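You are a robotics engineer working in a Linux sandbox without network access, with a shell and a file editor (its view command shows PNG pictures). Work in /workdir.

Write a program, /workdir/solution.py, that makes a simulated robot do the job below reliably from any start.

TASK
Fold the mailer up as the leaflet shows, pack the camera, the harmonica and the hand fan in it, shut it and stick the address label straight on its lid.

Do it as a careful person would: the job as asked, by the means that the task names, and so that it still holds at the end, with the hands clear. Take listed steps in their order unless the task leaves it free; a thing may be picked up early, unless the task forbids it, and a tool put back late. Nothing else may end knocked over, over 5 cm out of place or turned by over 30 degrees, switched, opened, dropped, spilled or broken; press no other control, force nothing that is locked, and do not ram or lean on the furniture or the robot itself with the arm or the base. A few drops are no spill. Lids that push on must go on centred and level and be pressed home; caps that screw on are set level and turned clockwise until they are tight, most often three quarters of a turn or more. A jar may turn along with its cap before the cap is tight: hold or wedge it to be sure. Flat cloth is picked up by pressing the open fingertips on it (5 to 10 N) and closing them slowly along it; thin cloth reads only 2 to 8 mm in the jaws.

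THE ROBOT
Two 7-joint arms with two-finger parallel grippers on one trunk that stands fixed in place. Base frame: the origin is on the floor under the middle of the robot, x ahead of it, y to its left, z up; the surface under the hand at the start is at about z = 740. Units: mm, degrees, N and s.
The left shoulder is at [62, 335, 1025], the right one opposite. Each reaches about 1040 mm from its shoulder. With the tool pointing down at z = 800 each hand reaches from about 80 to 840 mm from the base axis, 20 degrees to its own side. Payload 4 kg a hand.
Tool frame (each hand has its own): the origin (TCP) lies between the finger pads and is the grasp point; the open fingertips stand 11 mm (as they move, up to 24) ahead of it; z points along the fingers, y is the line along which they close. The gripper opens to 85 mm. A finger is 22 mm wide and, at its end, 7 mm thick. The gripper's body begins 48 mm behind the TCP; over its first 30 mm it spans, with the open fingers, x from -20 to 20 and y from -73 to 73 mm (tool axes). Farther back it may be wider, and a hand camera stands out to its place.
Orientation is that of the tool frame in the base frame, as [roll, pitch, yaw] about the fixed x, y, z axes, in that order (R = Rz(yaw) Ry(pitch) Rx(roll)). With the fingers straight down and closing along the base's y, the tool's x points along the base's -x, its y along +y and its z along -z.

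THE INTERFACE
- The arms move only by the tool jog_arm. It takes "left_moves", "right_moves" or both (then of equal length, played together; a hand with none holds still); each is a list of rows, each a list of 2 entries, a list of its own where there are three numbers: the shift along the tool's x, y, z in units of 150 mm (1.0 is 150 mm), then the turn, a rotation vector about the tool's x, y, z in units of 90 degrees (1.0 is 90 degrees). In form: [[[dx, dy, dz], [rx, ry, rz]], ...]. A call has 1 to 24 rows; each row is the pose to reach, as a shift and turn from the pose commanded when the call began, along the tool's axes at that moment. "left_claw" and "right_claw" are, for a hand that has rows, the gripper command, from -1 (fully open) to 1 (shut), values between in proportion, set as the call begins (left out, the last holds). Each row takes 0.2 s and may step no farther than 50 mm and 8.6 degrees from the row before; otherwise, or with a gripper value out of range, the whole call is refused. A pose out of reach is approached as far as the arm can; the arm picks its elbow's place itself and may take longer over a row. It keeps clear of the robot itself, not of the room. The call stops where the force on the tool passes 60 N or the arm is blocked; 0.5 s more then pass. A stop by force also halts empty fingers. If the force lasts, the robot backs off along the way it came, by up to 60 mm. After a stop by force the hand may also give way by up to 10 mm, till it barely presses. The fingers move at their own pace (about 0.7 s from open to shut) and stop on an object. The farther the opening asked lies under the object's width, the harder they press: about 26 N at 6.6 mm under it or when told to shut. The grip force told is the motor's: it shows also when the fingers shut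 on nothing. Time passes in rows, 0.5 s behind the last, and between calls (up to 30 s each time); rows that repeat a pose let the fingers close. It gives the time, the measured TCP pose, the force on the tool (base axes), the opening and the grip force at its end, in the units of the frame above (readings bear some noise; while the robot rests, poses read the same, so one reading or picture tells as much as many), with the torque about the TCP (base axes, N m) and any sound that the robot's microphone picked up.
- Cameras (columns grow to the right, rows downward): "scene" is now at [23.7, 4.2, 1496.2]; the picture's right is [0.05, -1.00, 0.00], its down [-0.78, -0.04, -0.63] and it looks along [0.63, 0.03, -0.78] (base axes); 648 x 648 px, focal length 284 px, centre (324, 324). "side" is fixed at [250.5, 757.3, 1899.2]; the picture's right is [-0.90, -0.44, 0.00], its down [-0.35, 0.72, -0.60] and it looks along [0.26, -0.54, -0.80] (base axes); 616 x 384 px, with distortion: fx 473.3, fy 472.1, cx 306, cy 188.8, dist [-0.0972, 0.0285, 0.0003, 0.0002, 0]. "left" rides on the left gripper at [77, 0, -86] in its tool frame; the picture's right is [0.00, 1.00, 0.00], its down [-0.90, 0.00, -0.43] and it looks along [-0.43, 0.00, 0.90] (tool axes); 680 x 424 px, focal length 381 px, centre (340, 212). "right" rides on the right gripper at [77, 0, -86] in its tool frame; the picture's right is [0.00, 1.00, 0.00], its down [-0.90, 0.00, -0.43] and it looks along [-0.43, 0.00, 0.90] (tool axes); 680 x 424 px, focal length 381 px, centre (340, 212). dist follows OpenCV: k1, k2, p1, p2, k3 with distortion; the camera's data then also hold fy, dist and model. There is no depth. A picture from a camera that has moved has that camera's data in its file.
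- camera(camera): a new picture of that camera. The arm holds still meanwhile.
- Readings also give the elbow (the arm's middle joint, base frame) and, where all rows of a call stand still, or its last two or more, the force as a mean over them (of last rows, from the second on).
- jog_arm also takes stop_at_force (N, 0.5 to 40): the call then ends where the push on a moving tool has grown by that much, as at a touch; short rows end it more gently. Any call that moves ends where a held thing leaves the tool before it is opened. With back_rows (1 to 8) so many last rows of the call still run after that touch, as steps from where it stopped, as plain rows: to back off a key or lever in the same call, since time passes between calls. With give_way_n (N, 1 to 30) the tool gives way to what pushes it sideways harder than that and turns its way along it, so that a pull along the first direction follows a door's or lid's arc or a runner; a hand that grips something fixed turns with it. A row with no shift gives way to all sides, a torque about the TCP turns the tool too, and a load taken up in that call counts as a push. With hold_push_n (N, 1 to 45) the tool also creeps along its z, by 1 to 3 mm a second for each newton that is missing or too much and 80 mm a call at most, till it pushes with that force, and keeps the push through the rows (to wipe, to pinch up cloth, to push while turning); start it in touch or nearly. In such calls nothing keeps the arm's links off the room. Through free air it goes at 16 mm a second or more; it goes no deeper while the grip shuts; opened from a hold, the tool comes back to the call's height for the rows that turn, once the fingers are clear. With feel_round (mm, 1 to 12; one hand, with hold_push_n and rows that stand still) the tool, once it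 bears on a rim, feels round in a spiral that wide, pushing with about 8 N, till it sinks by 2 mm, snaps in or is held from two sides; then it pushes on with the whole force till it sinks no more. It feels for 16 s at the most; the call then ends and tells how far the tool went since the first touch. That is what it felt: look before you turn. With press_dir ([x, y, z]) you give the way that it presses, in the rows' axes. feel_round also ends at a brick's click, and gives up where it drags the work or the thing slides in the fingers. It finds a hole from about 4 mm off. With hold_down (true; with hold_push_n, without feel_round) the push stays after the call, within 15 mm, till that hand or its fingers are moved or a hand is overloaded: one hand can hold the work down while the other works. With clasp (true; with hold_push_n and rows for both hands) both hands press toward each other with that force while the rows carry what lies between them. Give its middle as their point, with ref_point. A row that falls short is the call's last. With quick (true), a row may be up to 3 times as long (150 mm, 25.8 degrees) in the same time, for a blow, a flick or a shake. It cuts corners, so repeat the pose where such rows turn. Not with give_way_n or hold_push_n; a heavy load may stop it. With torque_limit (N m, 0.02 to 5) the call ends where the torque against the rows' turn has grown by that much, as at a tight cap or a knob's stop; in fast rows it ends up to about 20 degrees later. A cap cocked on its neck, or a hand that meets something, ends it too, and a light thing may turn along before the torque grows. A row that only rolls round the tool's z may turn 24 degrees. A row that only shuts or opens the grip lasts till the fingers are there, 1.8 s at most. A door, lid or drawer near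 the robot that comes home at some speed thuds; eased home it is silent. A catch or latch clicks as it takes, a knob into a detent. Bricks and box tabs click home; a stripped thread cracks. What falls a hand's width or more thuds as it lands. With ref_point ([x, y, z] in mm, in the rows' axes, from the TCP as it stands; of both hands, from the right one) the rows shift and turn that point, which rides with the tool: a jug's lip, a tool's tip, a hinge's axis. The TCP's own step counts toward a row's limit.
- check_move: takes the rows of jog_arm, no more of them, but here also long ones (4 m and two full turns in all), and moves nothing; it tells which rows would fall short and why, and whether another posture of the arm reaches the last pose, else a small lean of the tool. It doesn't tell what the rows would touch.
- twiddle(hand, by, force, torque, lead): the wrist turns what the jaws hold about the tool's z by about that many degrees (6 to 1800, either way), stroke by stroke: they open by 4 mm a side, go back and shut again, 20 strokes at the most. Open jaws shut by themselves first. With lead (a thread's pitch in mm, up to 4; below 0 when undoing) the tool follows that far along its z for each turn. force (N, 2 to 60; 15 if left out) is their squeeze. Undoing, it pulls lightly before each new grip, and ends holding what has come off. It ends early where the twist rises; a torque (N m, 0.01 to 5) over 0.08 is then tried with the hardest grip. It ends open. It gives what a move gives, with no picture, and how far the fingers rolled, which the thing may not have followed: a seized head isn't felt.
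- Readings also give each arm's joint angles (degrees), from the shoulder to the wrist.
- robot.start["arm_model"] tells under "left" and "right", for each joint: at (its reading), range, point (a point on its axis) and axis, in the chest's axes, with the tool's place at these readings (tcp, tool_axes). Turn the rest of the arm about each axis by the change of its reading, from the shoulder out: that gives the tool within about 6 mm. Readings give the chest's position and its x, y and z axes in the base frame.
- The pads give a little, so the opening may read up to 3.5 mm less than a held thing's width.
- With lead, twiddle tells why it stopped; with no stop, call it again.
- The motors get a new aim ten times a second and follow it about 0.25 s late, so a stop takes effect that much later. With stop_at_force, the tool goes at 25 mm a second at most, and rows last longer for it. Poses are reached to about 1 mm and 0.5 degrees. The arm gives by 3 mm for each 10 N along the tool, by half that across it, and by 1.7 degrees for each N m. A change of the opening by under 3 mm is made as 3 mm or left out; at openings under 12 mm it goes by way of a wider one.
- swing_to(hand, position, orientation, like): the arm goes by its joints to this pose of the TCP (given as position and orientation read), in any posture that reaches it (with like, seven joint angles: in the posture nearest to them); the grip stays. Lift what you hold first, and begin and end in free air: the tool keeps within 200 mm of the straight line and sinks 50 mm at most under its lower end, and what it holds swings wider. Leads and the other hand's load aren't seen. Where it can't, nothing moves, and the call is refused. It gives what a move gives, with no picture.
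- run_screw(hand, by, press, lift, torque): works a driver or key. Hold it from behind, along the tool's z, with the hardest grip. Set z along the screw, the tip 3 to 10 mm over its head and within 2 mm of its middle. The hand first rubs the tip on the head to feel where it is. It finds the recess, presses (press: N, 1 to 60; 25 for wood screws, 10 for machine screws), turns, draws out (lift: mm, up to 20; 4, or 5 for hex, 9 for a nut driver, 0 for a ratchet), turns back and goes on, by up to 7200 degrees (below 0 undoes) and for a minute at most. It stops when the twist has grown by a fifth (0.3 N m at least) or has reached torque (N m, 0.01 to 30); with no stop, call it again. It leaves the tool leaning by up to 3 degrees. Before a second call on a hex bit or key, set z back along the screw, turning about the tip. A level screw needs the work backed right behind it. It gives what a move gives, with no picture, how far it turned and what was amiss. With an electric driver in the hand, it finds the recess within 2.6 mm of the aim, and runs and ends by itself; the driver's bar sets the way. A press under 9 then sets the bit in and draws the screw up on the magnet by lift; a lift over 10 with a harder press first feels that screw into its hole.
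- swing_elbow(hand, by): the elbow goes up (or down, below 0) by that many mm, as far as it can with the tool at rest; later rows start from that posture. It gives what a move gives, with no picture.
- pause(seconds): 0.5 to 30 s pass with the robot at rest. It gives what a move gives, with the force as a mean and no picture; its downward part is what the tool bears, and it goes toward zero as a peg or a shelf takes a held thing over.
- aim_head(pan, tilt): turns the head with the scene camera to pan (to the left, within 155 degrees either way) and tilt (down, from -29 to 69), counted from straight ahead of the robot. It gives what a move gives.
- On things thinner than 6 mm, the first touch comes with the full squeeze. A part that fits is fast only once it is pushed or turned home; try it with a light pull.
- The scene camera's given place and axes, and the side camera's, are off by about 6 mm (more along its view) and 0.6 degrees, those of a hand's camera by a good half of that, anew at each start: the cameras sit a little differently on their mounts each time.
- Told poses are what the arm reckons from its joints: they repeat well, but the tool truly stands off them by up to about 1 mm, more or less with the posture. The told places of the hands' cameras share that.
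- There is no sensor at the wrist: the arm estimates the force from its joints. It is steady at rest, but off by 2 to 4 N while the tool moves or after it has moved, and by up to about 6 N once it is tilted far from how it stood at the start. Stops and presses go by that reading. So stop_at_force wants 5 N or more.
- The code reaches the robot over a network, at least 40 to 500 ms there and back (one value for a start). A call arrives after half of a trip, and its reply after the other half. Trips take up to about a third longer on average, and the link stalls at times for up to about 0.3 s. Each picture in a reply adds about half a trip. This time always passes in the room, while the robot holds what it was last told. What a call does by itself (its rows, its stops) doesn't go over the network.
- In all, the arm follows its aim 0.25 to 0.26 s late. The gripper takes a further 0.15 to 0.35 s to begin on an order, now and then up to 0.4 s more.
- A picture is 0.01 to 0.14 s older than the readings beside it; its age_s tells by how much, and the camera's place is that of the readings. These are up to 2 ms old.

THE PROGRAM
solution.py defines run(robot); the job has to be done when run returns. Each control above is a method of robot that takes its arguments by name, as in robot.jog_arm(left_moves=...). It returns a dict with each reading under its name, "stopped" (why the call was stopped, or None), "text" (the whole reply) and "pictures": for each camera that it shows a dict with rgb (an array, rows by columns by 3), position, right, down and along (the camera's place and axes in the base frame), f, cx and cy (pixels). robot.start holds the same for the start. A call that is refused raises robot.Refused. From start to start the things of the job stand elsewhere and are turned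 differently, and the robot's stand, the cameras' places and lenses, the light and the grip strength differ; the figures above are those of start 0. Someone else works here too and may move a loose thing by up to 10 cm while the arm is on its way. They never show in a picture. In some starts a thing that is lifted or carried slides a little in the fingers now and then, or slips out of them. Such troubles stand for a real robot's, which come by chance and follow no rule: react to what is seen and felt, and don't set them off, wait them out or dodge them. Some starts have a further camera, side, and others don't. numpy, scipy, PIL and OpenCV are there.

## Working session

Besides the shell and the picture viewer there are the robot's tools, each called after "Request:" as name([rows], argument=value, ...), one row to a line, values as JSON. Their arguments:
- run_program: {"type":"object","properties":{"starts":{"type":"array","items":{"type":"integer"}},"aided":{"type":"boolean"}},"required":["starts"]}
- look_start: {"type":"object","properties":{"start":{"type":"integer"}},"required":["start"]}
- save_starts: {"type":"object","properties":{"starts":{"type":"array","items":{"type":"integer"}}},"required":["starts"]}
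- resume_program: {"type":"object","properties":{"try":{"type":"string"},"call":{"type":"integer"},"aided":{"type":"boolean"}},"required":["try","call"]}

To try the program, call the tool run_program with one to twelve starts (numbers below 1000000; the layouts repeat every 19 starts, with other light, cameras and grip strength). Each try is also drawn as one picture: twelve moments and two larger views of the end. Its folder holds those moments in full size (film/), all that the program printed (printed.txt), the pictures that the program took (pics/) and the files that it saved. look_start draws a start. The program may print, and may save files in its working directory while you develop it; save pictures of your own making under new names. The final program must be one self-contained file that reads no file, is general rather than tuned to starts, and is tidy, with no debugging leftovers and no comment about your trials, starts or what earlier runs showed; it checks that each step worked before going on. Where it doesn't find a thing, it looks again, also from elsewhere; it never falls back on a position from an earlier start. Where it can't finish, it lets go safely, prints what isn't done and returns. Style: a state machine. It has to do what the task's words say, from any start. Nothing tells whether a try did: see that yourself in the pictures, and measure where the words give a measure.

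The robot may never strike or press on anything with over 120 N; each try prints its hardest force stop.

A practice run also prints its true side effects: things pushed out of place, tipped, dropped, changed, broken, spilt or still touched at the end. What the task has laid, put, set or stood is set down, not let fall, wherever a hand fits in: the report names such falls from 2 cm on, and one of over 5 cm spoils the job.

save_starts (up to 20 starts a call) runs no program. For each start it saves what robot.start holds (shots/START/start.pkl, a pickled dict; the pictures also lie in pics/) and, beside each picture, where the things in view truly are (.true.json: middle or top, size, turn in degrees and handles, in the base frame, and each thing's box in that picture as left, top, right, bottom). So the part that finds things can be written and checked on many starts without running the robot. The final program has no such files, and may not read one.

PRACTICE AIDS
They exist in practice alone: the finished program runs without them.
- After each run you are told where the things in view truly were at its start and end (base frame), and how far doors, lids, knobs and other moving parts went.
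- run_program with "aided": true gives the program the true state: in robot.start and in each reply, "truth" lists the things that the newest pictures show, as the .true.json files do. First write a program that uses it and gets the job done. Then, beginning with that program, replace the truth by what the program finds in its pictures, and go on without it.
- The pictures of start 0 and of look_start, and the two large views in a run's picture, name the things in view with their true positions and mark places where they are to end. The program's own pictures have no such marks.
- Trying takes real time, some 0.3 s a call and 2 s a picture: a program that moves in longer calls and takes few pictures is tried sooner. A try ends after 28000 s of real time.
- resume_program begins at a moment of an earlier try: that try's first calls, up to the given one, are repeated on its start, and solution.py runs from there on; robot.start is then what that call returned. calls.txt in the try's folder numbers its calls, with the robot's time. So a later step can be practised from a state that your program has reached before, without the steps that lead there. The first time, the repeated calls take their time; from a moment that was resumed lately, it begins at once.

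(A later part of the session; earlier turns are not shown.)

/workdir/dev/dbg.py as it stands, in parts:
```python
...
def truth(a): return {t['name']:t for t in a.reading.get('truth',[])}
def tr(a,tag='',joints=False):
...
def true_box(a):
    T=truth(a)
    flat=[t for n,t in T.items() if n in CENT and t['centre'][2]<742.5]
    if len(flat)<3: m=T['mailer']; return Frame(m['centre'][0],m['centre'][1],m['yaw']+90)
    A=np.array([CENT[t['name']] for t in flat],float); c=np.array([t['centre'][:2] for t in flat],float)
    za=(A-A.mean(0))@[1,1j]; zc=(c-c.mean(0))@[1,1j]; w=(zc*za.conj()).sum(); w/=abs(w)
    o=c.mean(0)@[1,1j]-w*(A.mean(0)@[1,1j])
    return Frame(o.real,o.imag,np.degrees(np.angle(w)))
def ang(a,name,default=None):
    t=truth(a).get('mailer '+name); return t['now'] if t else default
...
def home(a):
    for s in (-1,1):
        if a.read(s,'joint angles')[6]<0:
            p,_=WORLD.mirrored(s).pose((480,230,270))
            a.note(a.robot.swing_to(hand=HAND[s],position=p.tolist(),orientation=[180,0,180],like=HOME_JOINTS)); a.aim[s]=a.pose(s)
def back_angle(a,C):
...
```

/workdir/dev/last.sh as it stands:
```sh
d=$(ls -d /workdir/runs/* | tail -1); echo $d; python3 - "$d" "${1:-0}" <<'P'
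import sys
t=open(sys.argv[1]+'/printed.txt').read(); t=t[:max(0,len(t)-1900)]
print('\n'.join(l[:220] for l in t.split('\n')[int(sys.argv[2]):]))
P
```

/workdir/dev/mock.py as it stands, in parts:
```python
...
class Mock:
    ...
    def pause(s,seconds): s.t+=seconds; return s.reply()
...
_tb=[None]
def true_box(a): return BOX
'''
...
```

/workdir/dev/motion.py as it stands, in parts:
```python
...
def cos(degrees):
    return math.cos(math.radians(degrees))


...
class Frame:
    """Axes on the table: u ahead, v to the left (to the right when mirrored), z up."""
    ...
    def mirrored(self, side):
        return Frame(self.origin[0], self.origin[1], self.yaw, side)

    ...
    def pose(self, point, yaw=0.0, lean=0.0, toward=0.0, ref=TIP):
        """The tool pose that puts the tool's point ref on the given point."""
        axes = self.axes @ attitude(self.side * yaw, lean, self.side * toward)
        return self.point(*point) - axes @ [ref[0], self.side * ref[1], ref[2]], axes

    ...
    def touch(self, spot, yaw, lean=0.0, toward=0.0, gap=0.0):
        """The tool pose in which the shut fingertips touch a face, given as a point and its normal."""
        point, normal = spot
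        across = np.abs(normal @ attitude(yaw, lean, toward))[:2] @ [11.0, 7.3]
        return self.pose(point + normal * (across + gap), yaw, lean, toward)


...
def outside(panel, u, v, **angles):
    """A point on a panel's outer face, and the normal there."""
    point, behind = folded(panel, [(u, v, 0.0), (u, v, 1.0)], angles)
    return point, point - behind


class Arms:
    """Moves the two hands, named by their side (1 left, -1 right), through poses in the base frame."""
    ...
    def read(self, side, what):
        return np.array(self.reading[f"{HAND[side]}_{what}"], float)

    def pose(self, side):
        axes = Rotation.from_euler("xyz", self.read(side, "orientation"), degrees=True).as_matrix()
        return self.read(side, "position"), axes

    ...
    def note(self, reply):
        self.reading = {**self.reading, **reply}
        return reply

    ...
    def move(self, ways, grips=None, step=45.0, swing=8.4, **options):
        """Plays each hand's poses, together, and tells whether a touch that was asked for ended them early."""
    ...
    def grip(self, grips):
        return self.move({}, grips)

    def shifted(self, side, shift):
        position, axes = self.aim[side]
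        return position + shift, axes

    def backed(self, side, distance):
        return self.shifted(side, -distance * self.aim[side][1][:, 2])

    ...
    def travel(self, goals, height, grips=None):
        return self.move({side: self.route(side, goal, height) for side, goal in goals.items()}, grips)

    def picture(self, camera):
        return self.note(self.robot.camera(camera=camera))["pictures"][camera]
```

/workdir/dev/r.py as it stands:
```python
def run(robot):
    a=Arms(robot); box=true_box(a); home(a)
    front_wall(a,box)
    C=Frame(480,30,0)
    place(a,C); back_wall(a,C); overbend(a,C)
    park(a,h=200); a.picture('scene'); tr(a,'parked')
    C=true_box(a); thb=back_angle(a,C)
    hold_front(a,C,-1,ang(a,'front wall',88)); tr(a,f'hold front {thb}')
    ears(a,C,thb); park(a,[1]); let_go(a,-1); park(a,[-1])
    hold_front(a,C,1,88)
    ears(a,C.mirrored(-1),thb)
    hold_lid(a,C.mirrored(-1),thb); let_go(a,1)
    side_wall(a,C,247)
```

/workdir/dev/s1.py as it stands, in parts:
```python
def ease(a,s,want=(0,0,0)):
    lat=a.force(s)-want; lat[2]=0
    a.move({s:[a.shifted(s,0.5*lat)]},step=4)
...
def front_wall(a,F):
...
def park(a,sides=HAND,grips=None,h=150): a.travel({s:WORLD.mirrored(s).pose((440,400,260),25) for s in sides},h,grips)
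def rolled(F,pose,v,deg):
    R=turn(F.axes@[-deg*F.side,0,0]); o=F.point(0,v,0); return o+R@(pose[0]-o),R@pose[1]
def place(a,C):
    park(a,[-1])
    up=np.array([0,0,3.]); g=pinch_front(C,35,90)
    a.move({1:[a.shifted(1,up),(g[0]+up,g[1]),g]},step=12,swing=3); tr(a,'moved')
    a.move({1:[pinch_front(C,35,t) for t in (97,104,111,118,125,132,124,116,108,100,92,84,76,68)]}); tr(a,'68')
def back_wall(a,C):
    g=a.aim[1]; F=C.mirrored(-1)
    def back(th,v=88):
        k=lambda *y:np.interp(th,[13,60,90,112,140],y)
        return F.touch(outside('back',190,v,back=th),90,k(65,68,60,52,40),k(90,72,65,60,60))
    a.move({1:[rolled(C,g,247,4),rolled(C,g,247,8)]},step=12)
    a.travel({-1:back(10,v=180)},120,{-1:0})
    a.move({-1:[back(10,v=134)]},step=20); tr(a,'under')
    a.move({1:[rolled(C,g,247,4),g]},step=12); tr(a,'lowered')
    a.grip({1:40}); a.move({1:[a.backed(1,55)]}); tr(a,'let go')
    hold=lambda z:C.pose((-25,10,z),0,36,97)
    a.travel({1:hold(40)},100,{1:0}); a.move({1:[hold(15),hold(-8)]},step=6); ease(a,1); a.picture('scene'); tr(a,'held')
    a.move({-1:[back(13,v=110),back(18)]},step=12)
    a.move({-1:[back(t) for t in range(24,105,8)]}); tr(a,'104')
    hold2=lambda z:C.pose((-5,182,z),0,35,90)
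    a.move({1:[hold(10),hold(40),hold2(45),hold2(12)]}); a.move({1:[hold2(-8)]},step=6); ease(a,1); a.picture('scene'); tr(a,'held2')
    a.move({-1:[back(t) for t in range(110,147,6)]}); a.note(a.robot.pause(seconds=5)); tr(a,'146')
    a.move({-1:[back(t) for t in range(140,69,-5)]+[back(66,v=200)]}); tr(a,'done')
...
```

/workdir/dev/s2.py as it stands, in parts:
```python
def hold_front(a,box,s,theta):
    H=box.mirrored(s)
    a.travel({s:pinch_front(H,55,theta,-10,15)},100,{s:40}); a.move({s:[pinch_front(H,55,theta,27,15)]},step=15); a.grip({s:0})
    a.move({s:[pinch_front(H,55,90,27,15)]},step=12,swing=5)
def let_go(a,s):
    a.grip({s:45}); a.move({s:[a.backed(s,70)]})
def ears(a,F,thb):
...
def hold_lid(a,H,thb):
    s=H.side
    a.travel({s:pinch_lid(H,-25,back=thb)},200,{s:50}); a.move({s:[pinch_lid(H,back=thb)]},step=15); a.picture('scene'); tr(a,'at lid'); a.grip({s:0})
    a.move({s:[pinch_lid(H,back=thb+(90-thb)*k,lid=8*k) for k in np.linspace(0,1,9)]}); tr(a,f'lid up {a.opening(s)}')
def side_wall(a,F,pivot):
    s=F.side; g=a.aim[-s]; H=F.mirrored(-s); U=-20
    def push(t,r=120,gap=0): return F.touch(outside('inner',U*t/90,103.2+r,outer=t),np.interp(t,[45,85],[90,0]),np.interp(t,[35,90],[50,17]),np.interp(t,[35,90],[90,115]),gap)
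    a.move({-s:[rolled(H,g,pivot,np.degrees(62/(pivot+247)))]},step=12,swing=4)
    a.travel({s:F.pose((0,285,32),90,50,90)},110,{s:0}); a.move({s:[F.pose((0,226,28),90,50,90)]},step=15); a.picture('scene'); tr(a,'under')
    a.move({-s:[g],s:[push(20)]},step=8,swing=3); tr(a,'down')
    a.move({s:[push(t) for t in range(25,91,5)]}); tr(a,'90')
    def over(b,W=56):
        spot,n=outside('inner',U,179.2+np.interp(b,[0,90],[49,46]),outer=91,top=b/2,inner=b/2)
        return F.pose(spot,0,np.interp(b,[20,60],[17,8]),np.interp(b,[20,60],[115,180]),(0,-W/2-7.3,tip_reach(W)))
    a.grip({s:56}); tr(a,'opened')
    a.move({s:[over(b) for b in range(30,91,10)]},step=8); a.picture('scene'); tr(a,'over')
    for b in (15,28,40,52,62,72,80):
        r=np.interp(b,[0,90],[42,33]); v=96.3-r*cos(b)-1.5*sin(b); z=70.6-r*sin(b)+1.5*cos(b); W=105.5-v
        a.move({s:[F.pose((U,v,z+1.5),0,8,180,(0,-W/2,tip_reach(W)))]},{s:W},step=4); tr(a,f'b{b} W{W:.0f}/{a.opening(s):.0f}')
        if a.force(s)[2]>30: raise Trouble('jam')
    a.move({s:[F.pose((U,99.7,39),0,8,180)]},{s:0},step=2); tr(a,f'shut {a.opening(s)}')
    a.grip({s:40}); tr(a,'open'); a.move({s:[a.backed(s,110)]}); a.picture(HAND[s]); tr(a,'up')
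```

```bash
cd /workdir && python3 - <<'P'
s=open('dev/s1.py').read()
i=s.index('def back_wall')
s=s[:i]+'''def behind_lid(C,th,v=88):
    k=lambda *y:np.interp(th,[13,60,90,112,140],y)
    return C.mirrored(-1).touch(outside('back',190,v,back=th),90,k(65,68,60,52,40),k(90,72,65,60,60))
def press(a,s,at):
    a.travel({s:at(40)},100,{s:0}); a.move({s:[at(15),at(-8)]},step=6); ease(a,s)
def unpress(a,s):
    a.move({s:[a.shifted(s,[0,0,25])]},step=12); a.move({s:[a.backed(s,50)]})
def locate(a):
    for k in range(3):
        a.picture('scene')
        if 'mailer' in truth(a): return true_box(a)
def back_wall(a,C):
    g=a.aim[1]; back=lambda th,v=88:behind_lid(C,th,v)
    a.move({1:[rolled(C,g,247,4),rolled(C,g,247,8)]},step=12)
    a.travel({-1:back(10,v=180)},120,{-1:0})
    a.move({-1:[back(10,v=134)]},step=20); tr(a,'under')
    a.move({1:[rolled(C,g,247,4),g]},step=12); tr(a,'lowered')
    a.grip({1:40}); a.move({1:[a.backed(1,55)]})
    press(a,1,lambda z:C.pose((28,0,z),0,40,90)); a.picture('scene'); tr(a,'held')
    a.move({-1:[back(13,v=110),back(18)]},step=12); tr(a,'18')
    a.move({-1:[back(t) for t in range(24,81,8)]}); tr(a,'80')
    a.move({-1:[back(t) for t in range(72,15,-8)]+[back(14,v=190)]}); tr(a,'off')
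def overbend(a,C):
    F=C.mirrored(-1)
    push=lambda t,r=57:F.touch(outside('front',-64-r,35,front=t),270,np.interp(t,[70,150],[20,15]),180)
    a.travel({-1:F.pose((-90,190,130),180,10,120)},130); a.travel({-1:push(50,62)},130); a.picture('scene'); tr(a,'pre')
    a.move({-1:[push(t) for t in range(62,143,8)]}); tr(a,'142')
    a.move({-1:[push(t) for t in range(145,175,3)]}); a.note(a.robot.pause(seconds=2)); tr(a,'held')
    a.move({-1:[push(t) for t in range(166,75,-6)]+[push(76,110)]}); tr(a,'rel')
    unpress(a,1); a.travel({-1:F.pose((-20,260,150),120,30,90)},150)
def back_wall2(a,C):
    back=lambda th,v=88:behind_lid(C,th,v)
    press(a,1,lambda z:C.pose((-5,182,z),0,35,90)); C=locate(a); tr(a,'held2')
    a.travel({-1:back(14,v=190)},120); a.move({-1:[back(14),back(20)]},step=25); tr(a,'20')
    a.move({-1:[back(t) for t in range(28,105,8)]}); tr(a,'100')
    a.move({-1:[back(t) for t in range(110,147,6)]}); a.note(a.robot.pause(seconds=5)); tr(a,'146')
    a.move({-1:[back(t) for t in range(140,64,-5)]+[back(62,v=200)]}); tr(a,'done')
    unpress(a,1)
'''
open('dev/s1.py','w').write(s)
open('dev/r.py','w').write('''def run(robot):
    a=Arms(robot); box=true_box(a); home(a)
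    front_wall(a,box)
    C=Frame(480,30,0)
    place(a,C); back_wall(a,C); C=locate(a); overbend(a,C); back_wall2(a,C)
    park(a,h=200); C=locate(a); tr(a,'parked')
    thb=back_angle(a,C)
    hold_front(a,C,-1,ang(a,'front wall',88)); tr(a,f'hold front {thb}')
    ears(a,C,thb); park(a,[1]); let_go(a,-1); park(a,[-1])
    hold_front(a,C,1,88)
    ears(a,C.mirrored(-1),thb)
    hold_lid(a,C.mirrored(-1),thb); let_go(a,1)
    side_wall(a,C,247)
''')
P
cat > dev/b.sh <<'E'
cd /workdir && cat dev/motion.py dev/dbg.py dev/s1.py dev/s2.py dev/r.py > solution.py
E
sed -i 's/^def true_box(a): return BOX/def true_box(a): return BOX\ndef locate(a): return BOX/' dev/mock.py
sh dev/b.sh; python3 dev/mock.py 480,30,0
```

```text
above;    !! {'right body low': 0}
   !! {'right body low': 0}
eased; 6; 46; off; again; 64; pinched; 0.0
moved; 68;    !! {'left wrist straight': 2}
under;    !! {'left wrist straight': 4}
lowered;    !! {'left body low': 5}
   !! {'left body low': 5}
held; 18; 80; off; pre; 142; held; rel; held2; 20; 100; 146; done; parked; hold front 72; back ear start; back ear 150; rel; front ear start; front ear 170; rel; back ear start; back ear 150; rel; front ear start; front ear 170; rel; at lid; lid up 0.0; under; down; 90; opened; over; b15 W49/49; b28 W45/45; b40 W39/39; b52 W33/33; b62 W27/27; b72 W21/21; b80 W17/17; shut 0.0; open; up; t 203.59999999999997
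```

Request:
run_program(starts=[18], aided=true)

```text
start 18: the program crashed; ended at 220 s after 102 calls; force stops 1, the hardest at 69 N; side effects: return label feed is still touched; return box lid is still touched; return box flap is still touched; return box right dust is still touched; picture: runs/030_start18/film.png
truly, at the start (base frame, mm): mailer middle [478.0, 45.0, 741.0], turned -92.0 degrees; camera middle [452.0, -350.0, 750.0], turned 123.0 degrees; mailer inside top [482.0, 45.0, 743.0], turned -92.0 degrees; harmonica middle [566.0, -276.0, 749.0], turned -61.0 degrees; hand fan middle [787.0, -295.0, 748.0], turned 117.0 degrees; address label middle [469.0, 398.0, 815.0], turned -85.0 degrees; mailer left wall top middle [485.0, 220.0, 741.0], turned to 0.0 degrees (shut 90.0, open 0.0); mailer left outer wall middle [484.0, 183.0, 741.0], turned to 0.0 degrees (shut 90.0, open 0.0); mailer left inner wall middle [487.0, 258.0, 741.0], turned to 0.0 degrees (shut 90.0, open 0.0); mailer right inner wall middle [470.0, -168.0, 741.0], turned to 0.0 degrees (shut 90.0, open 0.0); mailer left back ear middle [580.0, 170.0, 741.0], turned to 0.0 degrees (shut 90.0, open 0.0); mailer right wall top middle [471.0, -131.0, 741.0], turned to 0.0 degrees (shut 90.0, open 0.0); mailer left front ear middle [386.0, 177.0, 741.0], turned to -0.0 degrees (shut 90.0, open 0.0); label feeder middle [507.0, 401.0, 777.0], turned -85.0 degrees; mailer right outer wall middle [473.0, -93.0, 741.0], turned to 0.0 degrees (shut 90.0, open 0.0); mailer back wall middle [577.0, 41.0, 741.0], turned to -0.0 degrees (shut 90.0, open 0.0)
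truly, at the end (base frame, mm): mailer middle [485.0, 35.0, 766.0], turned -86.0 degrees; camera middle [452.0, -350.0, 750.0], turned 123.0 degrees; mailer inside top [489.0, 35.0, 767.0], turned -86.0 degrees; harmonica middle [566.0, -276.0, 749.0], turned -61.0 degrees; address label middle [469.0, 398.0, 815.0], turned -85.0 degrees; mailer right lid wing middle [542.0, -95.0, 888.0], turned to 3.3 degrees (shut 90.0, open 0.0); mailer tuck flap middle [523.0, 9.0, 994.0], turned to 0.2 degrees (shut 90.0, open 0.0); mailer left inner wall middle [470.0, 246.0, 792.0], turned to 0.3 degrees (shut 90.0, open 0.0); label feeder middle [507.0, 401.0, 777.0], turned -85.0 degrees; mailer lid middle [535.0, 22.0, 902.0], turned to 2.2 degrees (shut 90.0, open 0.0); mailer left wall top middle [472.0, 209.0, 787.0], turned to -0.3 degrees (shut 90.0, open 0.0); mailer right back ear middle [526.0, -74.0, 789.0], turned to 72.4 degrees (shut 90.0, open 0.0); mailer left outer wall middle [475.0, 172.0, 783.0], turned to -0.0 degrees (shut 90.0, open 0.0); mailer back wall middle [546.0, 35.0, 807.0], turned to 88.9 degrees (shut 90.0, open 0.0); mailer right front ear middle [454.0, -68.0, 782.0], turned to 94.9 degrees (shut 90.0, open 0.0); mailer right outer wall middle [495.0, -101.0, 751.0], turned to 4.2 degrees (shut 90.0, open 0.0)
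truly, parts that move: mailer left wall top turns from 90 (shut) to 0 (open) degrees: 0 at the start, -0.9 to 3.1 on the way, -0.3 at the end; mailer left outer wall turns from 90 (shut) to 0 (open) degrees: 0 at the start, 0 to 3.8 on the way, -0 at the end; mailer left inner wall turns from 90 (shut) to 0 (open) degrees: 0 at the start, 0 to 2.8 on the way, 0.3 at the end; mailer right inner wall turns from 90 (shut) to 0 (open) degrees: 0 at the start, -0.1 to 0 on the way, -0.1 at the end; mailer left back ear turns from 90 (shut) to 0 (open) degrees: 0 at the start, -6.8 to 142.6 on the way, 72.2 at the end; mailer right wall top turns from 90 (shut) to 0 (open) degrees: 0 at the start, 0 to 0 on the way, 0 at the end; mailer left front ear turns from 90 (shut) to 0 (open) degrees: -0 at the start, -78.5 to 169.2 on the way, 95.3 at the end; mailer right outer wall turns from 90 (shut) to 0 (open) degrees: 0 at the start, -0.6 to 4.2 on the way, 4.2 at the end
-1,1] FR[0,0,2]
back ear start t141 M[479,36,742]y4t0 Rfear=-42 bwall=73 fwall=90 FL[-1,1,0] FR[-1,-2,0]
back ear 150 t145 Lbear=143 Lfear=-42 M[479,36,742]y4t0 Rfear=-42 bwall=69 fwall=90 FL[-2,3,0] FR[0,-1,2]
rel t148 Lbear=72 Lfear=-42 M[479,36,742]y4t0 Rfear=-42 fwall=90 FL[0,0,0] FR[0,0,2]
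front ear start t150 Lfear=-42 M[479,36,742]y4t0 Rfear=-42 bwall=67 fwall=90 FL[0,1,1] FR[0,0,0]
front ear 170 t157 Lbear=72 Lfear=169 M[478,37,742]y4t0 Rfear=-42 bwall=67 fwall=90 FL[2,2,1] FR[-2,-1,0]
rel t161 Lbear=72 Lfear=95 M[479,36,742]y4t0 Rfear=-42 fwall=90 FL[-2,1,-1] FR[-1,-1,2]
back ear start t182 Lbear=72 Lfear=95 M[479,37,742]y4t0 Rwing=11 fwall=90 FL[-2,1,1] FR[-1,-2,2]
back ear 150 t186 Lbear=72 Lfear=95 M[480,37,742]y5t0 Rbear=143 Rwing=30 bwall=68 fwall=90 FL[-2,2,0] FR[-1,-4,2]
rel t188 Lbear=72 Lfear=95 M[479,36,742]y4t0 Rbear=72 Rwing=30 fwall=90 FL[-2,0,-1] FR[-1,-3,1]
front ear start t191 Lbear=72 Lfear=95 M[479,37,742]y4t0 Rfear=-42 bwall=66 fwall=90 FL[-1,-1,0] FR[-1,-1,1]
front ear 170 t198 Lbear=72 Lfear=95 M[478,36,742]y4t0 Rbear=72 Rfear=168 bwall=67 fwall=90 FL[-1,0,0] FR[0,0,1]
rel t202 Lbear=72 Lfear=95 M[479,36,742]y4t0 Rbear=72 Rfear=95 Rwing=30 fwall=90 FL[-1,0,0] FR[-1,0,0]
at lid t208 Lbear=72 Lfear=95 M[479,36,742]y4t0 Rbear=72 Rwing=30 bwall=68 fwall=90 FL[0,1,0] FR[-2,-2,1]
lid up 3.2 t213 Lbear=72 Lfear=95 M[479,36,742]y4t0 Rwing=3 bwall=91 fwall=90 lid=6 FL[0,1,0] FR[-2,-3,1]
Traceback (most recent call last):
  File "solution.py", line 389, in run
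    side_wall(a,C,247)
    ~~~~~~~~~^^^^^^^^^
  File "solution.py", line 363, in side_wall
    a.travel({s:F.pose((0,285,32),90,50,90)},110,{s:0}); a.move({s:[F.pose((0,226,28),90,50,90)]},step=15); a.picture('scene'); tr(a,'under')
    ~~~~~~~~^^^^^^^^^^^^^^^^^^^^^^^^^^^^^^^^^^^^^^^^^^^
  File "solution.py", line 210, in travel
    return self.move({side: self.route(side, goal, height) for side, goal in goals.items()}, grips)
           ~~~~~~~~~^^^^^^^^^^^^^^^^^^^^^^^^^^^^^^^^^^^^^^^^^^^^^^^^^^^^^^^^^^^^^^^^^^^^^^^^^^^^^^^
  File "solution.py", line 170, in move
    raise Trouble(stopped)
<run_path>.Trouble: stopped in row 9 (left hand): the force on the tool passed its limit at 69 N (the readings are from after the stop); the commanded pose is now the measured one
```

```bash
cd /workdir && sh dev/last.sh 9; tail -12 runs/030_start18/calls.txt
```

```text
/workdir/runs/030_start18
moved t36 M[481,31,741]y0t0 fwall=90 FL[-2,3,8] FR[-1,0,1]
68 t39 M[481,31,742]y1t0 fwall=68 FL[2,2,4] FR[-1,0,2]
under t46 Lout=2 M[481,33,770]y0t8 fwall=65 FL[0,0,-1] FR[-1,-4,0]
lowered t48 M[481,32,747]y1t5 Rwing=4 fwall=73 FL[-2,4,5] FR[0,-4,1]
held t59 M[481,33,741]y1t0 Rwing=11 bwall=7 fwall=63 lid=2 FL[-2,0,25] FR[-1,-4,-1]
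18 t62 M[482,36,741]y5t0 Rwing=26 bwall=13 fwall=62 lid=4 FL[-2,5,26] FR[1,-11,-1]
80 t64 M[481,36,741]y4t0 Rwing=28 bwall=73 fwall=62 lid=14 FL[-4,6,26] FR[5,-4,-1]
off t67 M[481,36,741]y4t0 Rwing=11 bwall=28 fwall=62 FL[-2,6,25] FR[1,-3,0]
pre t76 M[481,36,741]y4t0 bwall=28 fwall=62 FL[-2,5,25] FR[0,-1,-1]
142 t79 Lfear=-4 M[481,36,741]y4t0 Rfear=-4 bwall=28 fwall=138 FL[-2,5,25] FR[-6,-2,5]
held t85 Lfear=-78 M[481,36,741]y4t0 Rfear=-78 bwall=28 fwall=161 FL[-1,5,25] FR[-11,-3,18]
rel t89 Lfear=-42 M[481,36,741]y4t0 Rfear=-42 bwall=28 fwall=92 FL[-1,5,25] FR[0,-2,1]
held2 t102 Lfear=-42 M[480,36,742]y4t0 fwall=92 FL[-1,0,28] FR[0,-1,1]
20 t107 Lfear=-42 Lout=2 M[480,36,746]y4t2 Rwing=11 bwall=28 FL[-1,0,28] FR[0,-4,0]
100 t109 Lbear=-5 Lfear=-42 Lin=3 Lout=4 Ltop=3 M[480,38,766]y4t10 Rwing=19 lid=3 FL[-1,0,28] FR[2,-2,1]
146 t117 Lbear=-7 M[479,36,742]y4t0 Rbear=-7 Rfear=-42 Rwing=12 lid=11 FL[-1,0,28] FR[0,0,4]
done t122 Lfear=-42 M[479,36,742]y4t0 Rwing=11 FL[-1,0,28] FR[-1,-3,2]
parked t128 Lfear=-42 M[478,37,741]y4t0 Rwing=11 FL[-1,0,0] FR[-1,0,1]
hold front 72 t137 Lfear=-42 M[479,37,742]y4t0 Rfear=-42 Rwing=11 bwall=75 fwall=90 FL[0,-1,1] FR[0,0,2]
back ear start t141 M[479,36,742]y4t0 Rfear=-42 bwall=73 fwall=90 FL[-1,1,0] FR[-1,-2,0]
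back ear 150 t145 Lbear=143 Lfear=-42 M[479,36,742]y4t0 Rfear=-42 bwall=69 fwall=90 FL[-2,3,0] FR[0,-1,2]
rel t148 Lbear=72 Lfear=-42 M[479,36,742]y4t0 Rfear=-42 fwall=90 FL[0,0,0] FR[0,0,2]
front ear start t150 Lfear=-42 M[479,36,742]y4t0 Rfear=-42 bwall=67 fwall=90 FL[0,1,1] FR[0,0,0]
front ear 170 t157 Lbear=72 Lfear=169 M[478,37,742]y4t0 Rfear=-42 bwall=67 fwall=90 FL[2,2,1] FR[-2,-1,0]
rel t161 Lbear=72 Lfear=95 M[479,36,742]y4t0 Rfear=-42 fwall=90 FL[-2,1,-1] FR[-1,-1,2]
back ear star
91 200.9 s jog_arm
92 202.0 s jog_arm
93 202.4 s camera
94 206.7 s jog_arm
95 208.2 s jog_arm
96 208.4 s camera
97 210.3 s jog_arm
98 212.8 s jog_arm
99 214.3 s jog_arm
100 215.4 s jog_arm
101 216.7 s jog_arm
102 220.0 s jog_arm
```

View /workdir/runs/030_start18/film.png

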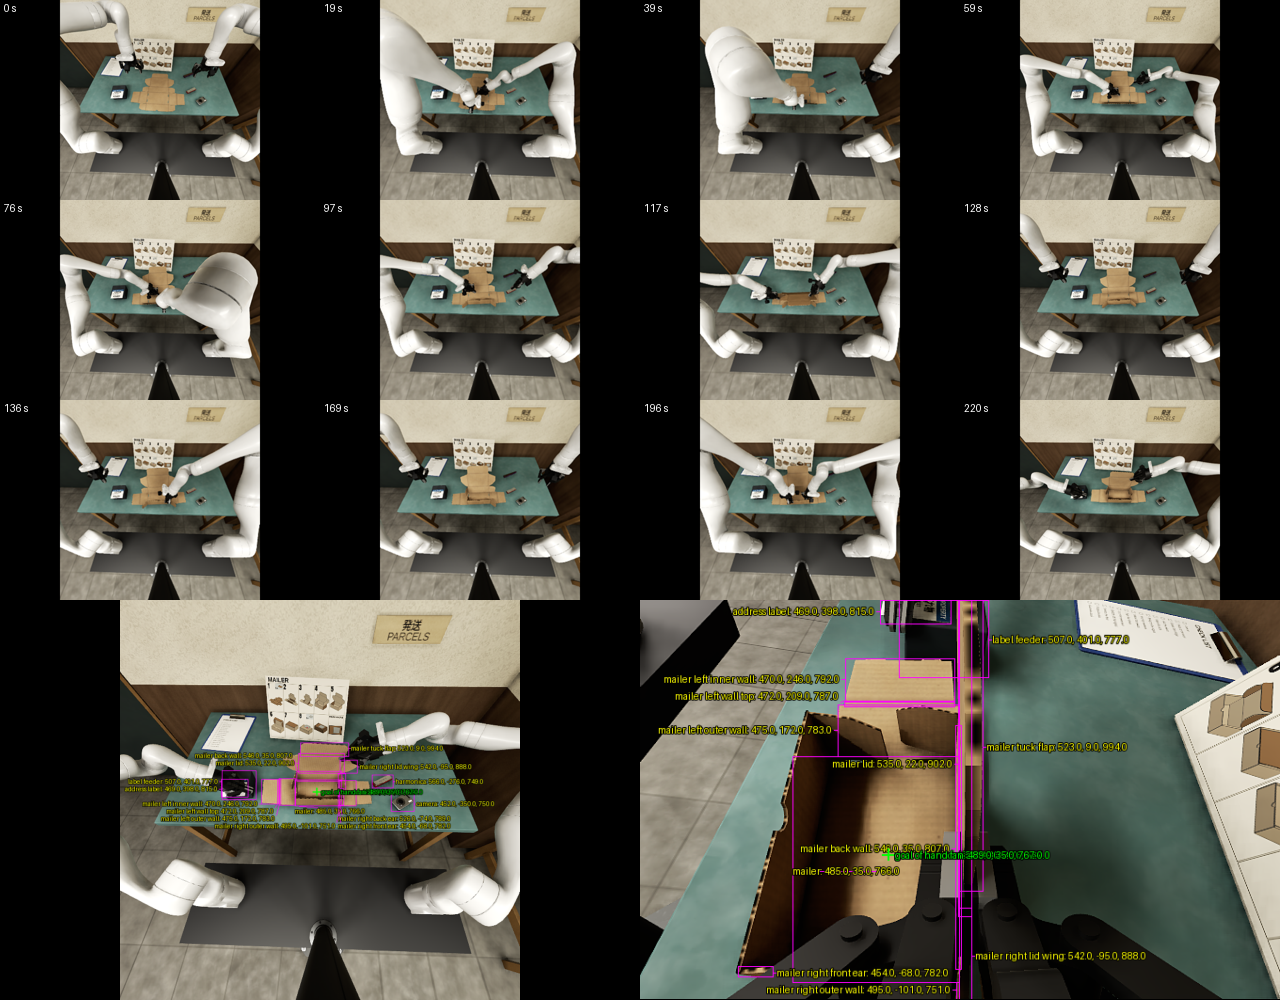

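```bash
cd /workdir && python3 - <<'P'
s=open('dev/s2.py').read()
i=s.index('def side_wall'); j=s.index('    def over(')
s=s[:i]+'''def side_wall(a,F,pivot):
    s=F.side; g=a.aim[-s]; H=F.mirrored(-s); U=-20
    def push(t,r=120,gap=0): return F.touch(outside('inner',U*t/90,103.2+r,outer=t),np.interp(t,[50,88],[90,0]),np.interp(t,[40,90],[58,17]),np.interp(t,[40,90],[90,115]),gap)
    roll=np.degrees(np.arcsin(122/(pivot+247))); end=(pivot+247)*cos(roll)-pivot
    rolls=[rolled(H,g,pivot,roll*k) for k in (.25,.5,.75,1)]
    a.move({-s:rolls},step=15,swing=4)
    a.travel({s:F.pose((0,end+22,104),90,60,90)},150,{s:0}); a.move({s:[F.pose((0,end-24,78),90,60,90)]},step=15); a.picture('scene'); tr(a,'under')
    a.move({-s:rolls[-2::-1]+[g],s:[push(40)]},step=8,swing=3); tr(a,'down')
    a.move({s:[push(t) for t in range(45,91,5)]}); tr(a,'90')
'''+s[j:]
open('dev/s2.py','w').write(s)
open('dev/r.py','w').write('''def run(robot):
    a=Arms(robot); C=Frame(479,36,4)
    side_wall(a,C,247)
''')
P
sh dev/b.sh
```

```text
(no output)
```

Request:
resume_program(try="030_start18", call=100, aided=true)

```text
start 18: the program ran to its end; ended at 247 s after 20 calls; force stops 0; side effects: return box lid is still touched; return box flap is still touched; return box right dust is still touched; picture: runs/031_start18/film.png
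truly, at the start (base frame, mm): mailer middle [478.0, 45.0, 741.0], turned -92.0 degrees; camera middle [452.0, -350.0, 750.0], turned 123.0 degrees; mailer inside top [482.0, 45.0, 743.0], turned -92.0 degrees; harmonica middle [566.0, -276.0, 749.0], turned -61.0 degrees; hand fan middle [787.0, -295.0, 748.0], turned 117.0 degrees; address label middle [469.0, 398.0, 815.0], turned -85.0 degrees; mailer left wall top middle [485.0, 220.0, 741.0], turned to 0.0 degrees (shut 90.0, open 0.0); mailer left outer wall middle [484.0, 183.0, 741.0], turned to 0.0 degrees (shut 90.0, open 0.0); mailer left inner wall middle [487.0, 258.0, 741.0], turned to 0.0 degrees (shut 90.0, open 0.0); mailer right inner wall middle [470.0, -168.0, 741.0], turned to 0.0 degrees (shut 90.0, open 0.0); mailer left back ear middle [580.0, 170.0, 741.0], turned to 0.0 degrees (shut 90.0, open 0.0); mailer right wall top middle [471.0, -131.0, 741.0], turned to 0.0 degrees (shut 90.0, open 0.0); mailer left front ear middle [386.0, 177.0, 741.0], turned to -0.0 degrees (shut 90.0, open 0.0); label feeder middle [507.0, 401.0, 777.0], turned -85.0 degrees; mailer right outer wall middle [473.0, -93.0, 741.0], turned to 0.0 degrees (shut 90.0, open 0.0); mailer back wall middle [577.0, 41.0, 741.0], turned to -0.0 degrees (shut 90.0, open 0.0)
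truly, at the end (base frame, mm): mailer middle [482.0, 35.0, 742.0], turned -86.0 degrees; camera middle [452.0, -350.0, 750.0], turned 123.0 degrees; mailer inside top [486.0, 36.0, 744.0], turned -86.0 degrees; harmonica middle [566.0, -276.0, 749.0], turned -61.0 degrees; address label middle [469.0, 398.0, 815.0], turned -85.0 degrees; mailer right lid wing middle [541.0, -78.0, 875.0], turned to 1.8 degrees (shut 90.0, open 0.0); mailer tuck flap middle [522.0, 40.0, 965.0], turned to 0.2 degrees (shut 90.0, open 0.0); mailer left lid wing middle [527.0, 157.0, 873.0], turned to 0.5 degrees (shut 90.0, open 0.0); mailer lid middle [535.0, 40.0, 873.0], turned to 5.8 degrees (shut 90.0, open 0.0); mailer left front ear middle [442.0, 133.0, 774.0], turned to 89.8 degrees (shut 90.0, open 0.0); mailer right back ear middle [524.0, -70.0, 775.0], turned to 72.3 degrees (shut 90.0, open 0.0); mailer left back ear middle [510.0, 147.0, 774.0], turned to 72.1 degrees (shut 90.0, open 0.0); mailer front wall middle [419.0, 32.0, 776.0], turned to 92.1 degrees (shut 90.0, open 0.0); mailer right front ear middle [454.0, -64.0, 775.0], turned to 94.7 degrees (shut 90.0, open 0.0); mailer back wall middle [545.0, 40.0, 777.0], turned to 92.1 degrees (shut 90.0, open 0.0); mailer left outer wall middle [473.0, 173.0, 741.0], turned to 0.4 degrees (shut 90.0, open 0.0)
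truly, parts that move: mailer left wall top turns from 90 (shut) to 0 (open) degrees: 0 at the start, -0.9 to 6.1 on the way, 0.1 at the end; mailer left outer wall turns from 90 (shut) to 0 (open) degrees: 0 at the start, 0 to 6.7 on the way, 0.4 at the end; mailer left inner wall turns from 90 (shut) to 0 (open) degrees: 0 at the start, -0.1 to 5.7 on the way, -0.1 at the end; mailer right inner wall turns from 90 (shut) to 0 (open) degrees: 0 at the start, -0.1 to 0 on the way, -0.1 at the end; mailer left back ear turns from 90 (shut) to 0 (open) degrees: 0 at the start, -6.8 to 142.6 on the way, 72.1 at the end; mailer right wall top turns from 90 (shut) to 0 (open) degrees: 0 at the start, 0 to 0 on the way, 0 at the end; mailer left front ear turns from 90 (shut) to 0 (open) degrees: -0 at the start, -78.5 to 169.2 on the way, 89.8 at the end; mailer right outer wall turns from 90 (shut) to 0 (open) degrees: 0 at the start, -0.6 to 0.5 on the way, 0.1 at the end
under t222 Lbear=72 Lfear=92 Lin=6 Lout=7 Ltop=6 M[494,4,771]y4t15 Rbear=72 Rwing=2 FL[-3,5,-1] FR[-1,-6,1]
down t224 Lbear=72 Lfear=92 M[482,35,743]y4t1 Rbear=72 lid=6 FL[-3,2,0] FR[0,-6,7]
90 t228 Lbear=72 Lfear=92 M[482,35,743]y4t1 Rbear=72 Rwing=2 fwall=92 lid=6 FL[0,2,-2] FR[-1,-4,5]
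opened t230 Lbear=72 Lfear=92 M[482,35,743]y4t1 Rbear=72 Rwing=2 fwall=92 lid=6 FL[0,2,-1] FR[-1,-4,5]
over t233 Lbear=72 Lfear=92 M[482,35,743]y4t1 Rwing=2 bwall=92 fwall=92 lid=6 FL[-1,0,2] FR[0,-4,5]
b15 W49/49 t235 Lbear=72 Lfear=92 M[482,35,743]y4t1 Rwing=2 bwall=92 fwall=92 lid=6 FL[0,0,1] FR[-1,-4,4]
b28 W45/44 t237 Lbear=72 Lfear=92 M[482,35,743]y4t1 Rwing=2 bwall=92 fwall=92 lid=6 FL[0,0,2] FR[-1,-4,5]
b40 W39/39 t238 Lbear=72 Lfear=92 M[482,35,743]y4t1 Rwing=2 bwall=92 fwall=92 lid=6 FL[1,0,1] FR[0,-4,4]
b52 W33/33 t239 Lbear=72 Lfear=92 M[482,35,743]y4t1 Rwing=2 bwall=92 fwall=92 lid=6 FL[0,0,1] FR[0,-4,4]
b62 W27/27 t240 Lbear=72 Lfear=92 M[482,35,743]y4t1 Rwing=2 bwall=92 fwall=92 lid=6 FL[0,-1,2] FR[0,-4,4]
b72 W21/21 t242 Lbear=72 Lfear=92 M[482,35,743]y4t1 Rwing=2 bwall=92 fwall=92 lid=6 FL[-1,-1,1] FR[0,-4,4]
b80 W17/16 t243 Lbear=72 Lfear=92 M[482,35,743]y4t1 Rwing=2 fwall=92 lid=6 FL[-2,-1,0] FR[0,-4,4]
shut 3.2 t244 Lbear=72 Lfear=90 M[482,35,742]y4t0 Rwing=2 fwall=92 lid=6 FL[-2,-1,0] FR[0,-4,3]
open t246 Lbear=72 Lfear=90 M[482,35,742]y4t0 Rwing=2 fwall=92 lid=6 FL[-1,-1,0] FR[0,-4,4]
up t247 Lbear=72 Lfear=90 M[482,35,742]y4t0 Rbear=72 Rfear=95 Rwing=2 bwall=92 fwall=92 lid=6 FL[-2,2,0] FR[0,-4,4]
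```

```bash
cd /workdir && ls runs/031_start18/pics | head; f=$(ls runs/031_start18/pics/*scene.png | head -2); python3 -c "
import sys,cv2,numpy as np
ims=[cv2.resize(cv2.imread(f)[230:440,150:460],None,fx=2.2,fy=2.2,interpolation=cv2.INTER_CUBIC) for f in sys.argv[1:]]
cv2.imwrite('v/b.png',np.hstack(ims))" $f
```

```text
134_scene.json
134_scene.png
139_scene.json
139_scene.png
151_left.json
151_left.png
```

View /workdir/v/b.png

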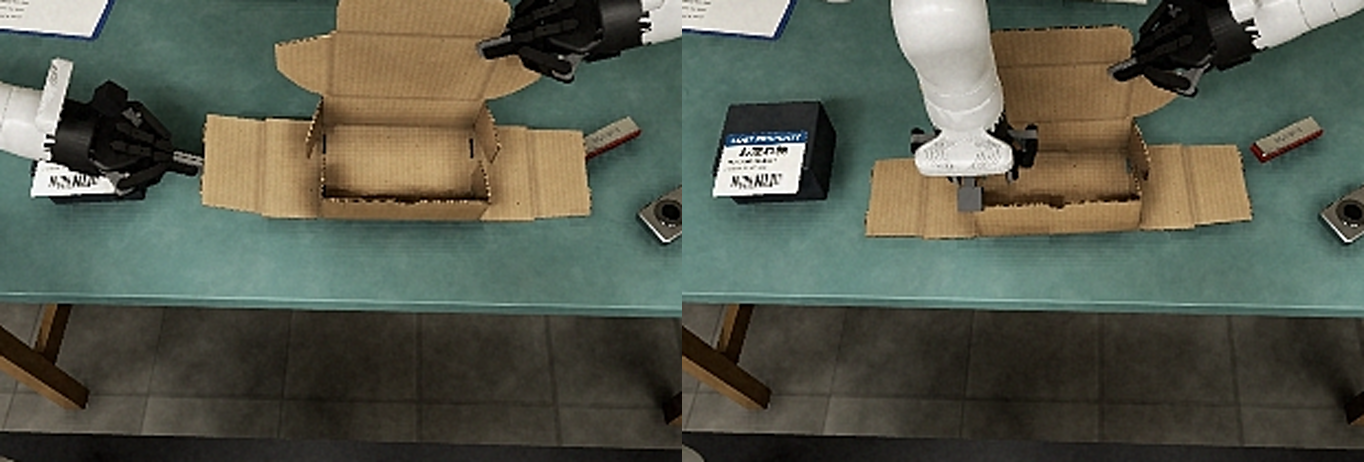

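```bash
cd /workdir && python3 - <<'P'
s=open('dev/s2.py').read()
s=s.replace("a.travel({s:F.pose((0,end+22,104),90,60,90)},150,{s:0}); a.move({s:[F.pose((0,end-24,78),90,60,90)]},step=15)","a.travel({s:F.pose((25,end+18,74),90,55,90)},150,{s:0}); a.picture('scene'); tr(a,'before'); a.move({s:[F.pose((25,end-22,60),90,55,90)]},step=15)")
s=s.replace("s:[push(40)]},step=8","s:[push(35)]},step=8").replace("range(45,91,5)","range(40,91,5)").replace("np.interp(t,[40,90],[58,17])","np.interp(t,[40,90],[55,17])")
open('dev/s2.py','w').write(s)
P
sh dev/b.sh
```

```text
(no output)
```

Request:
resume_program(try="030_start18", call=100, aided=true)

```text
start 18: the program crashed; ended at 238 s after 13 calls; force stops 0; side effects: return box lid is still touched; return box flap is still touched; return box right dust is still touched; return box left inner is still touched; picture: runs/032_start18/film.png
truly, at the start (base frame, mm): mailer middle [478.0, 45.0, 741.0], turned -92.0 degrees; camera middle [452.0, -350.0, 750.0], turned 123.0 degrees; mailer inside top [482.0, 45.0, 743.0], turned -92.0 degrees; harmonica middle [566.0, -276.0, 749.0], turned -61.0 degrees; hand fan middle [787.0, -295.0, 748.0], turned 117.0 degrees; address label middle [469.0, 398.0, 815.0], turned -85.0 degrees; mailer left wall top middle [485.0, 220.0, 741.0], turned to 0.0 degrees (shut 90.0, open 0.0); mailer left outer wall middle [484.0, 183.0, 741.0], turned to 0.0 degrees (shut 90.0, open 0.0); mailer left inner wall middle [487.0, 258.0, 741.0], turned to 0.0 degrees (shut 90.0, open 0.0); mailer right inner wall middle [470.0, -168.0, 741.0], turned to 0.0 degrees (shut 90.0, open 0.0); mailer left back ear middle [580.0, 170.0, 741.0], turned to 0.0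 degrees (shut 90.0, open 0.0); mailer right wall top middle [471.0, -131.0, 741.0], turned to 0.0 degrees (shut 90.0, open 0.0); mailer left front ear middle [386.0, 177.0, 741.0], turned to -0.0 degrees (shut 90.0, open 0.0); label feeder middle [507.0, 401.0, 777.0], turned -85.0 degrees; mailer right outer wall middle [473.0, -93.0, 741.0], turned to 0.0 degrees (shut 90.0, open 0.0); mailer back wall middle [577.0, 41.0, 741.0], turned to -0.0 degrees (shut 90.0, open 0.0)
truly, at the end (base frame, mm): mailer middle [479.0, 30.0, 742.0], turned -84.0 degrees; camera middle [452.0, -350.0, 750.0], turned 123.0 degrees; mailer inside top [483.0, 31.0, 744.0], turned -84.0 degrees; harmonica middle [567.0, -280.0, 749.0], turned -61.0 degrees; hand fan middle [787.0, -295.0, 748.0], turned 117.0 degrees; address label middle [469.0, 398.0, 815.0], turned -85.0 degrees; mailer left inner wall middle [467.0, 143.0, 805.0], turned to 2.3 degrees (shut 90.0, open 0.0); mailer left front ear middle [434.0, 126.0, 774.0], turned to 91.3 degrees (shut 90.0, open 0.0); mailer left wall top middle [464.0, 177.0, 792.0], turned to 111.4 degrees (shut 90.0, open 0.0); mailer right lid wing middle [541.0, -81.0, 874.0], turned to 6.9 degrees (shut 90.0, open 0.0); mailer left outer wall middle [466.0, 157.0, 766.0], turned to 46.2 degrees (shut 90.0, open 0.0); mailer left back ear middle [502.0, 134.0, 774.0], turned to 88.4 degrees (shut 90.0, open 0.0); mailer left lid wing middle [519.0, 154.0, 873.0], turned to -0.8 degrees (shut 90.0, open 0.0); mailer tuck flap middle [518.0, 36.0, 965.0], turned to 1.3 degrees (shut 90.0, open 0.0); mailer lid middle [531.0, 37.0, 873.0], turned to 5.8 degrees (shut 90.0, open 0.0); mailer front wall middle [416.0, 24.0, 776.0], turned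 to 91.1 degrees (shut 90.0, open 0.0)
truly, parts that move: mailer left wall top turns from 90 (shut) to 0 (open) degrees: 0 at the start, -0.3 to 111.4 on the way, 111.4 at the end; mailer left outer wall turns from 90 (shut) to 0 (open) degrees: 0 at the start, 0 to 61.7 on the way, 46.2 at the end; mailer left inner wall turns from 90 (shut) to 0 (open) degrees: 0 at the start, 0 to 14.5 on the way, 2.3 at the end; mailer right inner wall turns from 90 (shut) to 0 (open) degrees: 0 at the start, 0 to 0 on the way, 0 at the end; mailer left back ear turns from 90 (shut) to 0 (open) degrees: 0 at the start, 0 to 89 on the way, 88.4 at the end; mailer right wall top turns from 90 (shut) to 0 (open) degrees: 0 at the start, 0 to 0 on the way, 0 at the end; mailer left front ear turns from 90 (shut) to 0 (open) degrees: -0 at the start, -0 to 95.3 on the way, 91.3 at the end; mailer right outer wall turns from 90 (shut) to 0 (open) degrees: 0 at the start, 0 to 0 on the way, 0 at the end
before t220 Lbear=72 M[489,27,785]y4t18 Rbear=72 Rwing=2 bwall=83 FL[-2,1,-1] FR[-2,-4,-1]
under t222 Lbear=72 Lfear=92 M[489,27,785]y4t18 Rbear=72 Rwing=2 FL[-3,1,-2] FR[-3,-4,-1]
down t224 Lbear=74 Lfear=92 Lin=9 Lout=27 Ltop=10 M[474,34,742]y4t1 Rwing=2 lid=13 FL[-2,1,1] FR[0,-6,5]
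90 t228 Lbear=89 Lfear=92 Lin=8 Lout=61 Ltop=7 Lwing=-7 M[477,6,747]y15t3 Rbear=72 Rwing=18 lid=10 FL[-8,27,-3] FR[6,-30,8] left OFF 25mm 3deg right OFF 19mm 1deg
opened t230 Lbear=89 Lfear=92 Lin=6 Lout=62 Ltop=7 Lwing=-4 M[477,29,743]y7t1 Rbear=72 Rwing=9 lid=7 FL[0,8,-2] FR[-2,-11,2]
over t234 Lbear=89 Lfear=92 Lin=12 Lout=33 Ltop=60 Lwing=-4 M[487,15,744]y9t2 Rwing=16 fwall=91 lid=9 FL[-7,22,4] FR[4,-22,10]
b15 W49/50 t236 Lbear=88 Lfear=92 Lin=14 Lout=47 Ltop=101 M[479,30,742]y6t0 Rwing=7 fwall=91 lid=6 FL[-1,4,7] FR[-1,-8,3]
b28 W45/47 t237 Lbear=88 Lfear=91 Lin=9 Lout=46 Ltop=105 M[479,30,742]y6t1 Rwing=7 fwall=91 lid=6 FL[-4,5,23] FR[0,-8,3]
b40 W39/44 t238 Lbear=88 Lfear=91 Lin=2 Lout=46 Ltop=111 M[479,30,742]y6t0 Rwing=7 fwall=91 lid=6 FL[-4,16,31] FR[0,-8,2]
Traceback (most recent call last):
  File "solution.py", line 381, in run
    side_wall(a,C,247)
    ~~~~~~~~~^^^^^^^^^
  File "solution.py", line 376, in side_wall
    if a.force(s)[2]>30: raise Trouble('jam')
                         ^^^^^^^^^^^^^^^^^^^^
<run_path>.Trouble: jam
```

```bash
cd /workdir && python3 - <<'P'
s=open('dev/s2.py').read()
s=s.replace("np.interp(t,[50,88],[90,0]),np.interp(t,[40,90],[55,17]),np.interp(t,[40,90],[90,115]),gap)","yaw,np.interp(t,[35,55,90],[58,58,30]),np.interp(t,[40,90],[90,105]),gap)").replace("def push(t,r=120,gap=0)","def push(t,r=122,gap=0,yaw=90)")
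s=s.replace("tr(a,'90')","tr(a,'90'); a.move({s:[push(90,yaw=y) for y in range(80,-1,-10)]}); tr(a,'turned')")
open('dev/s2.py','w').write(s)
P
sh dev/b.sh
```

```text
(no output)
```

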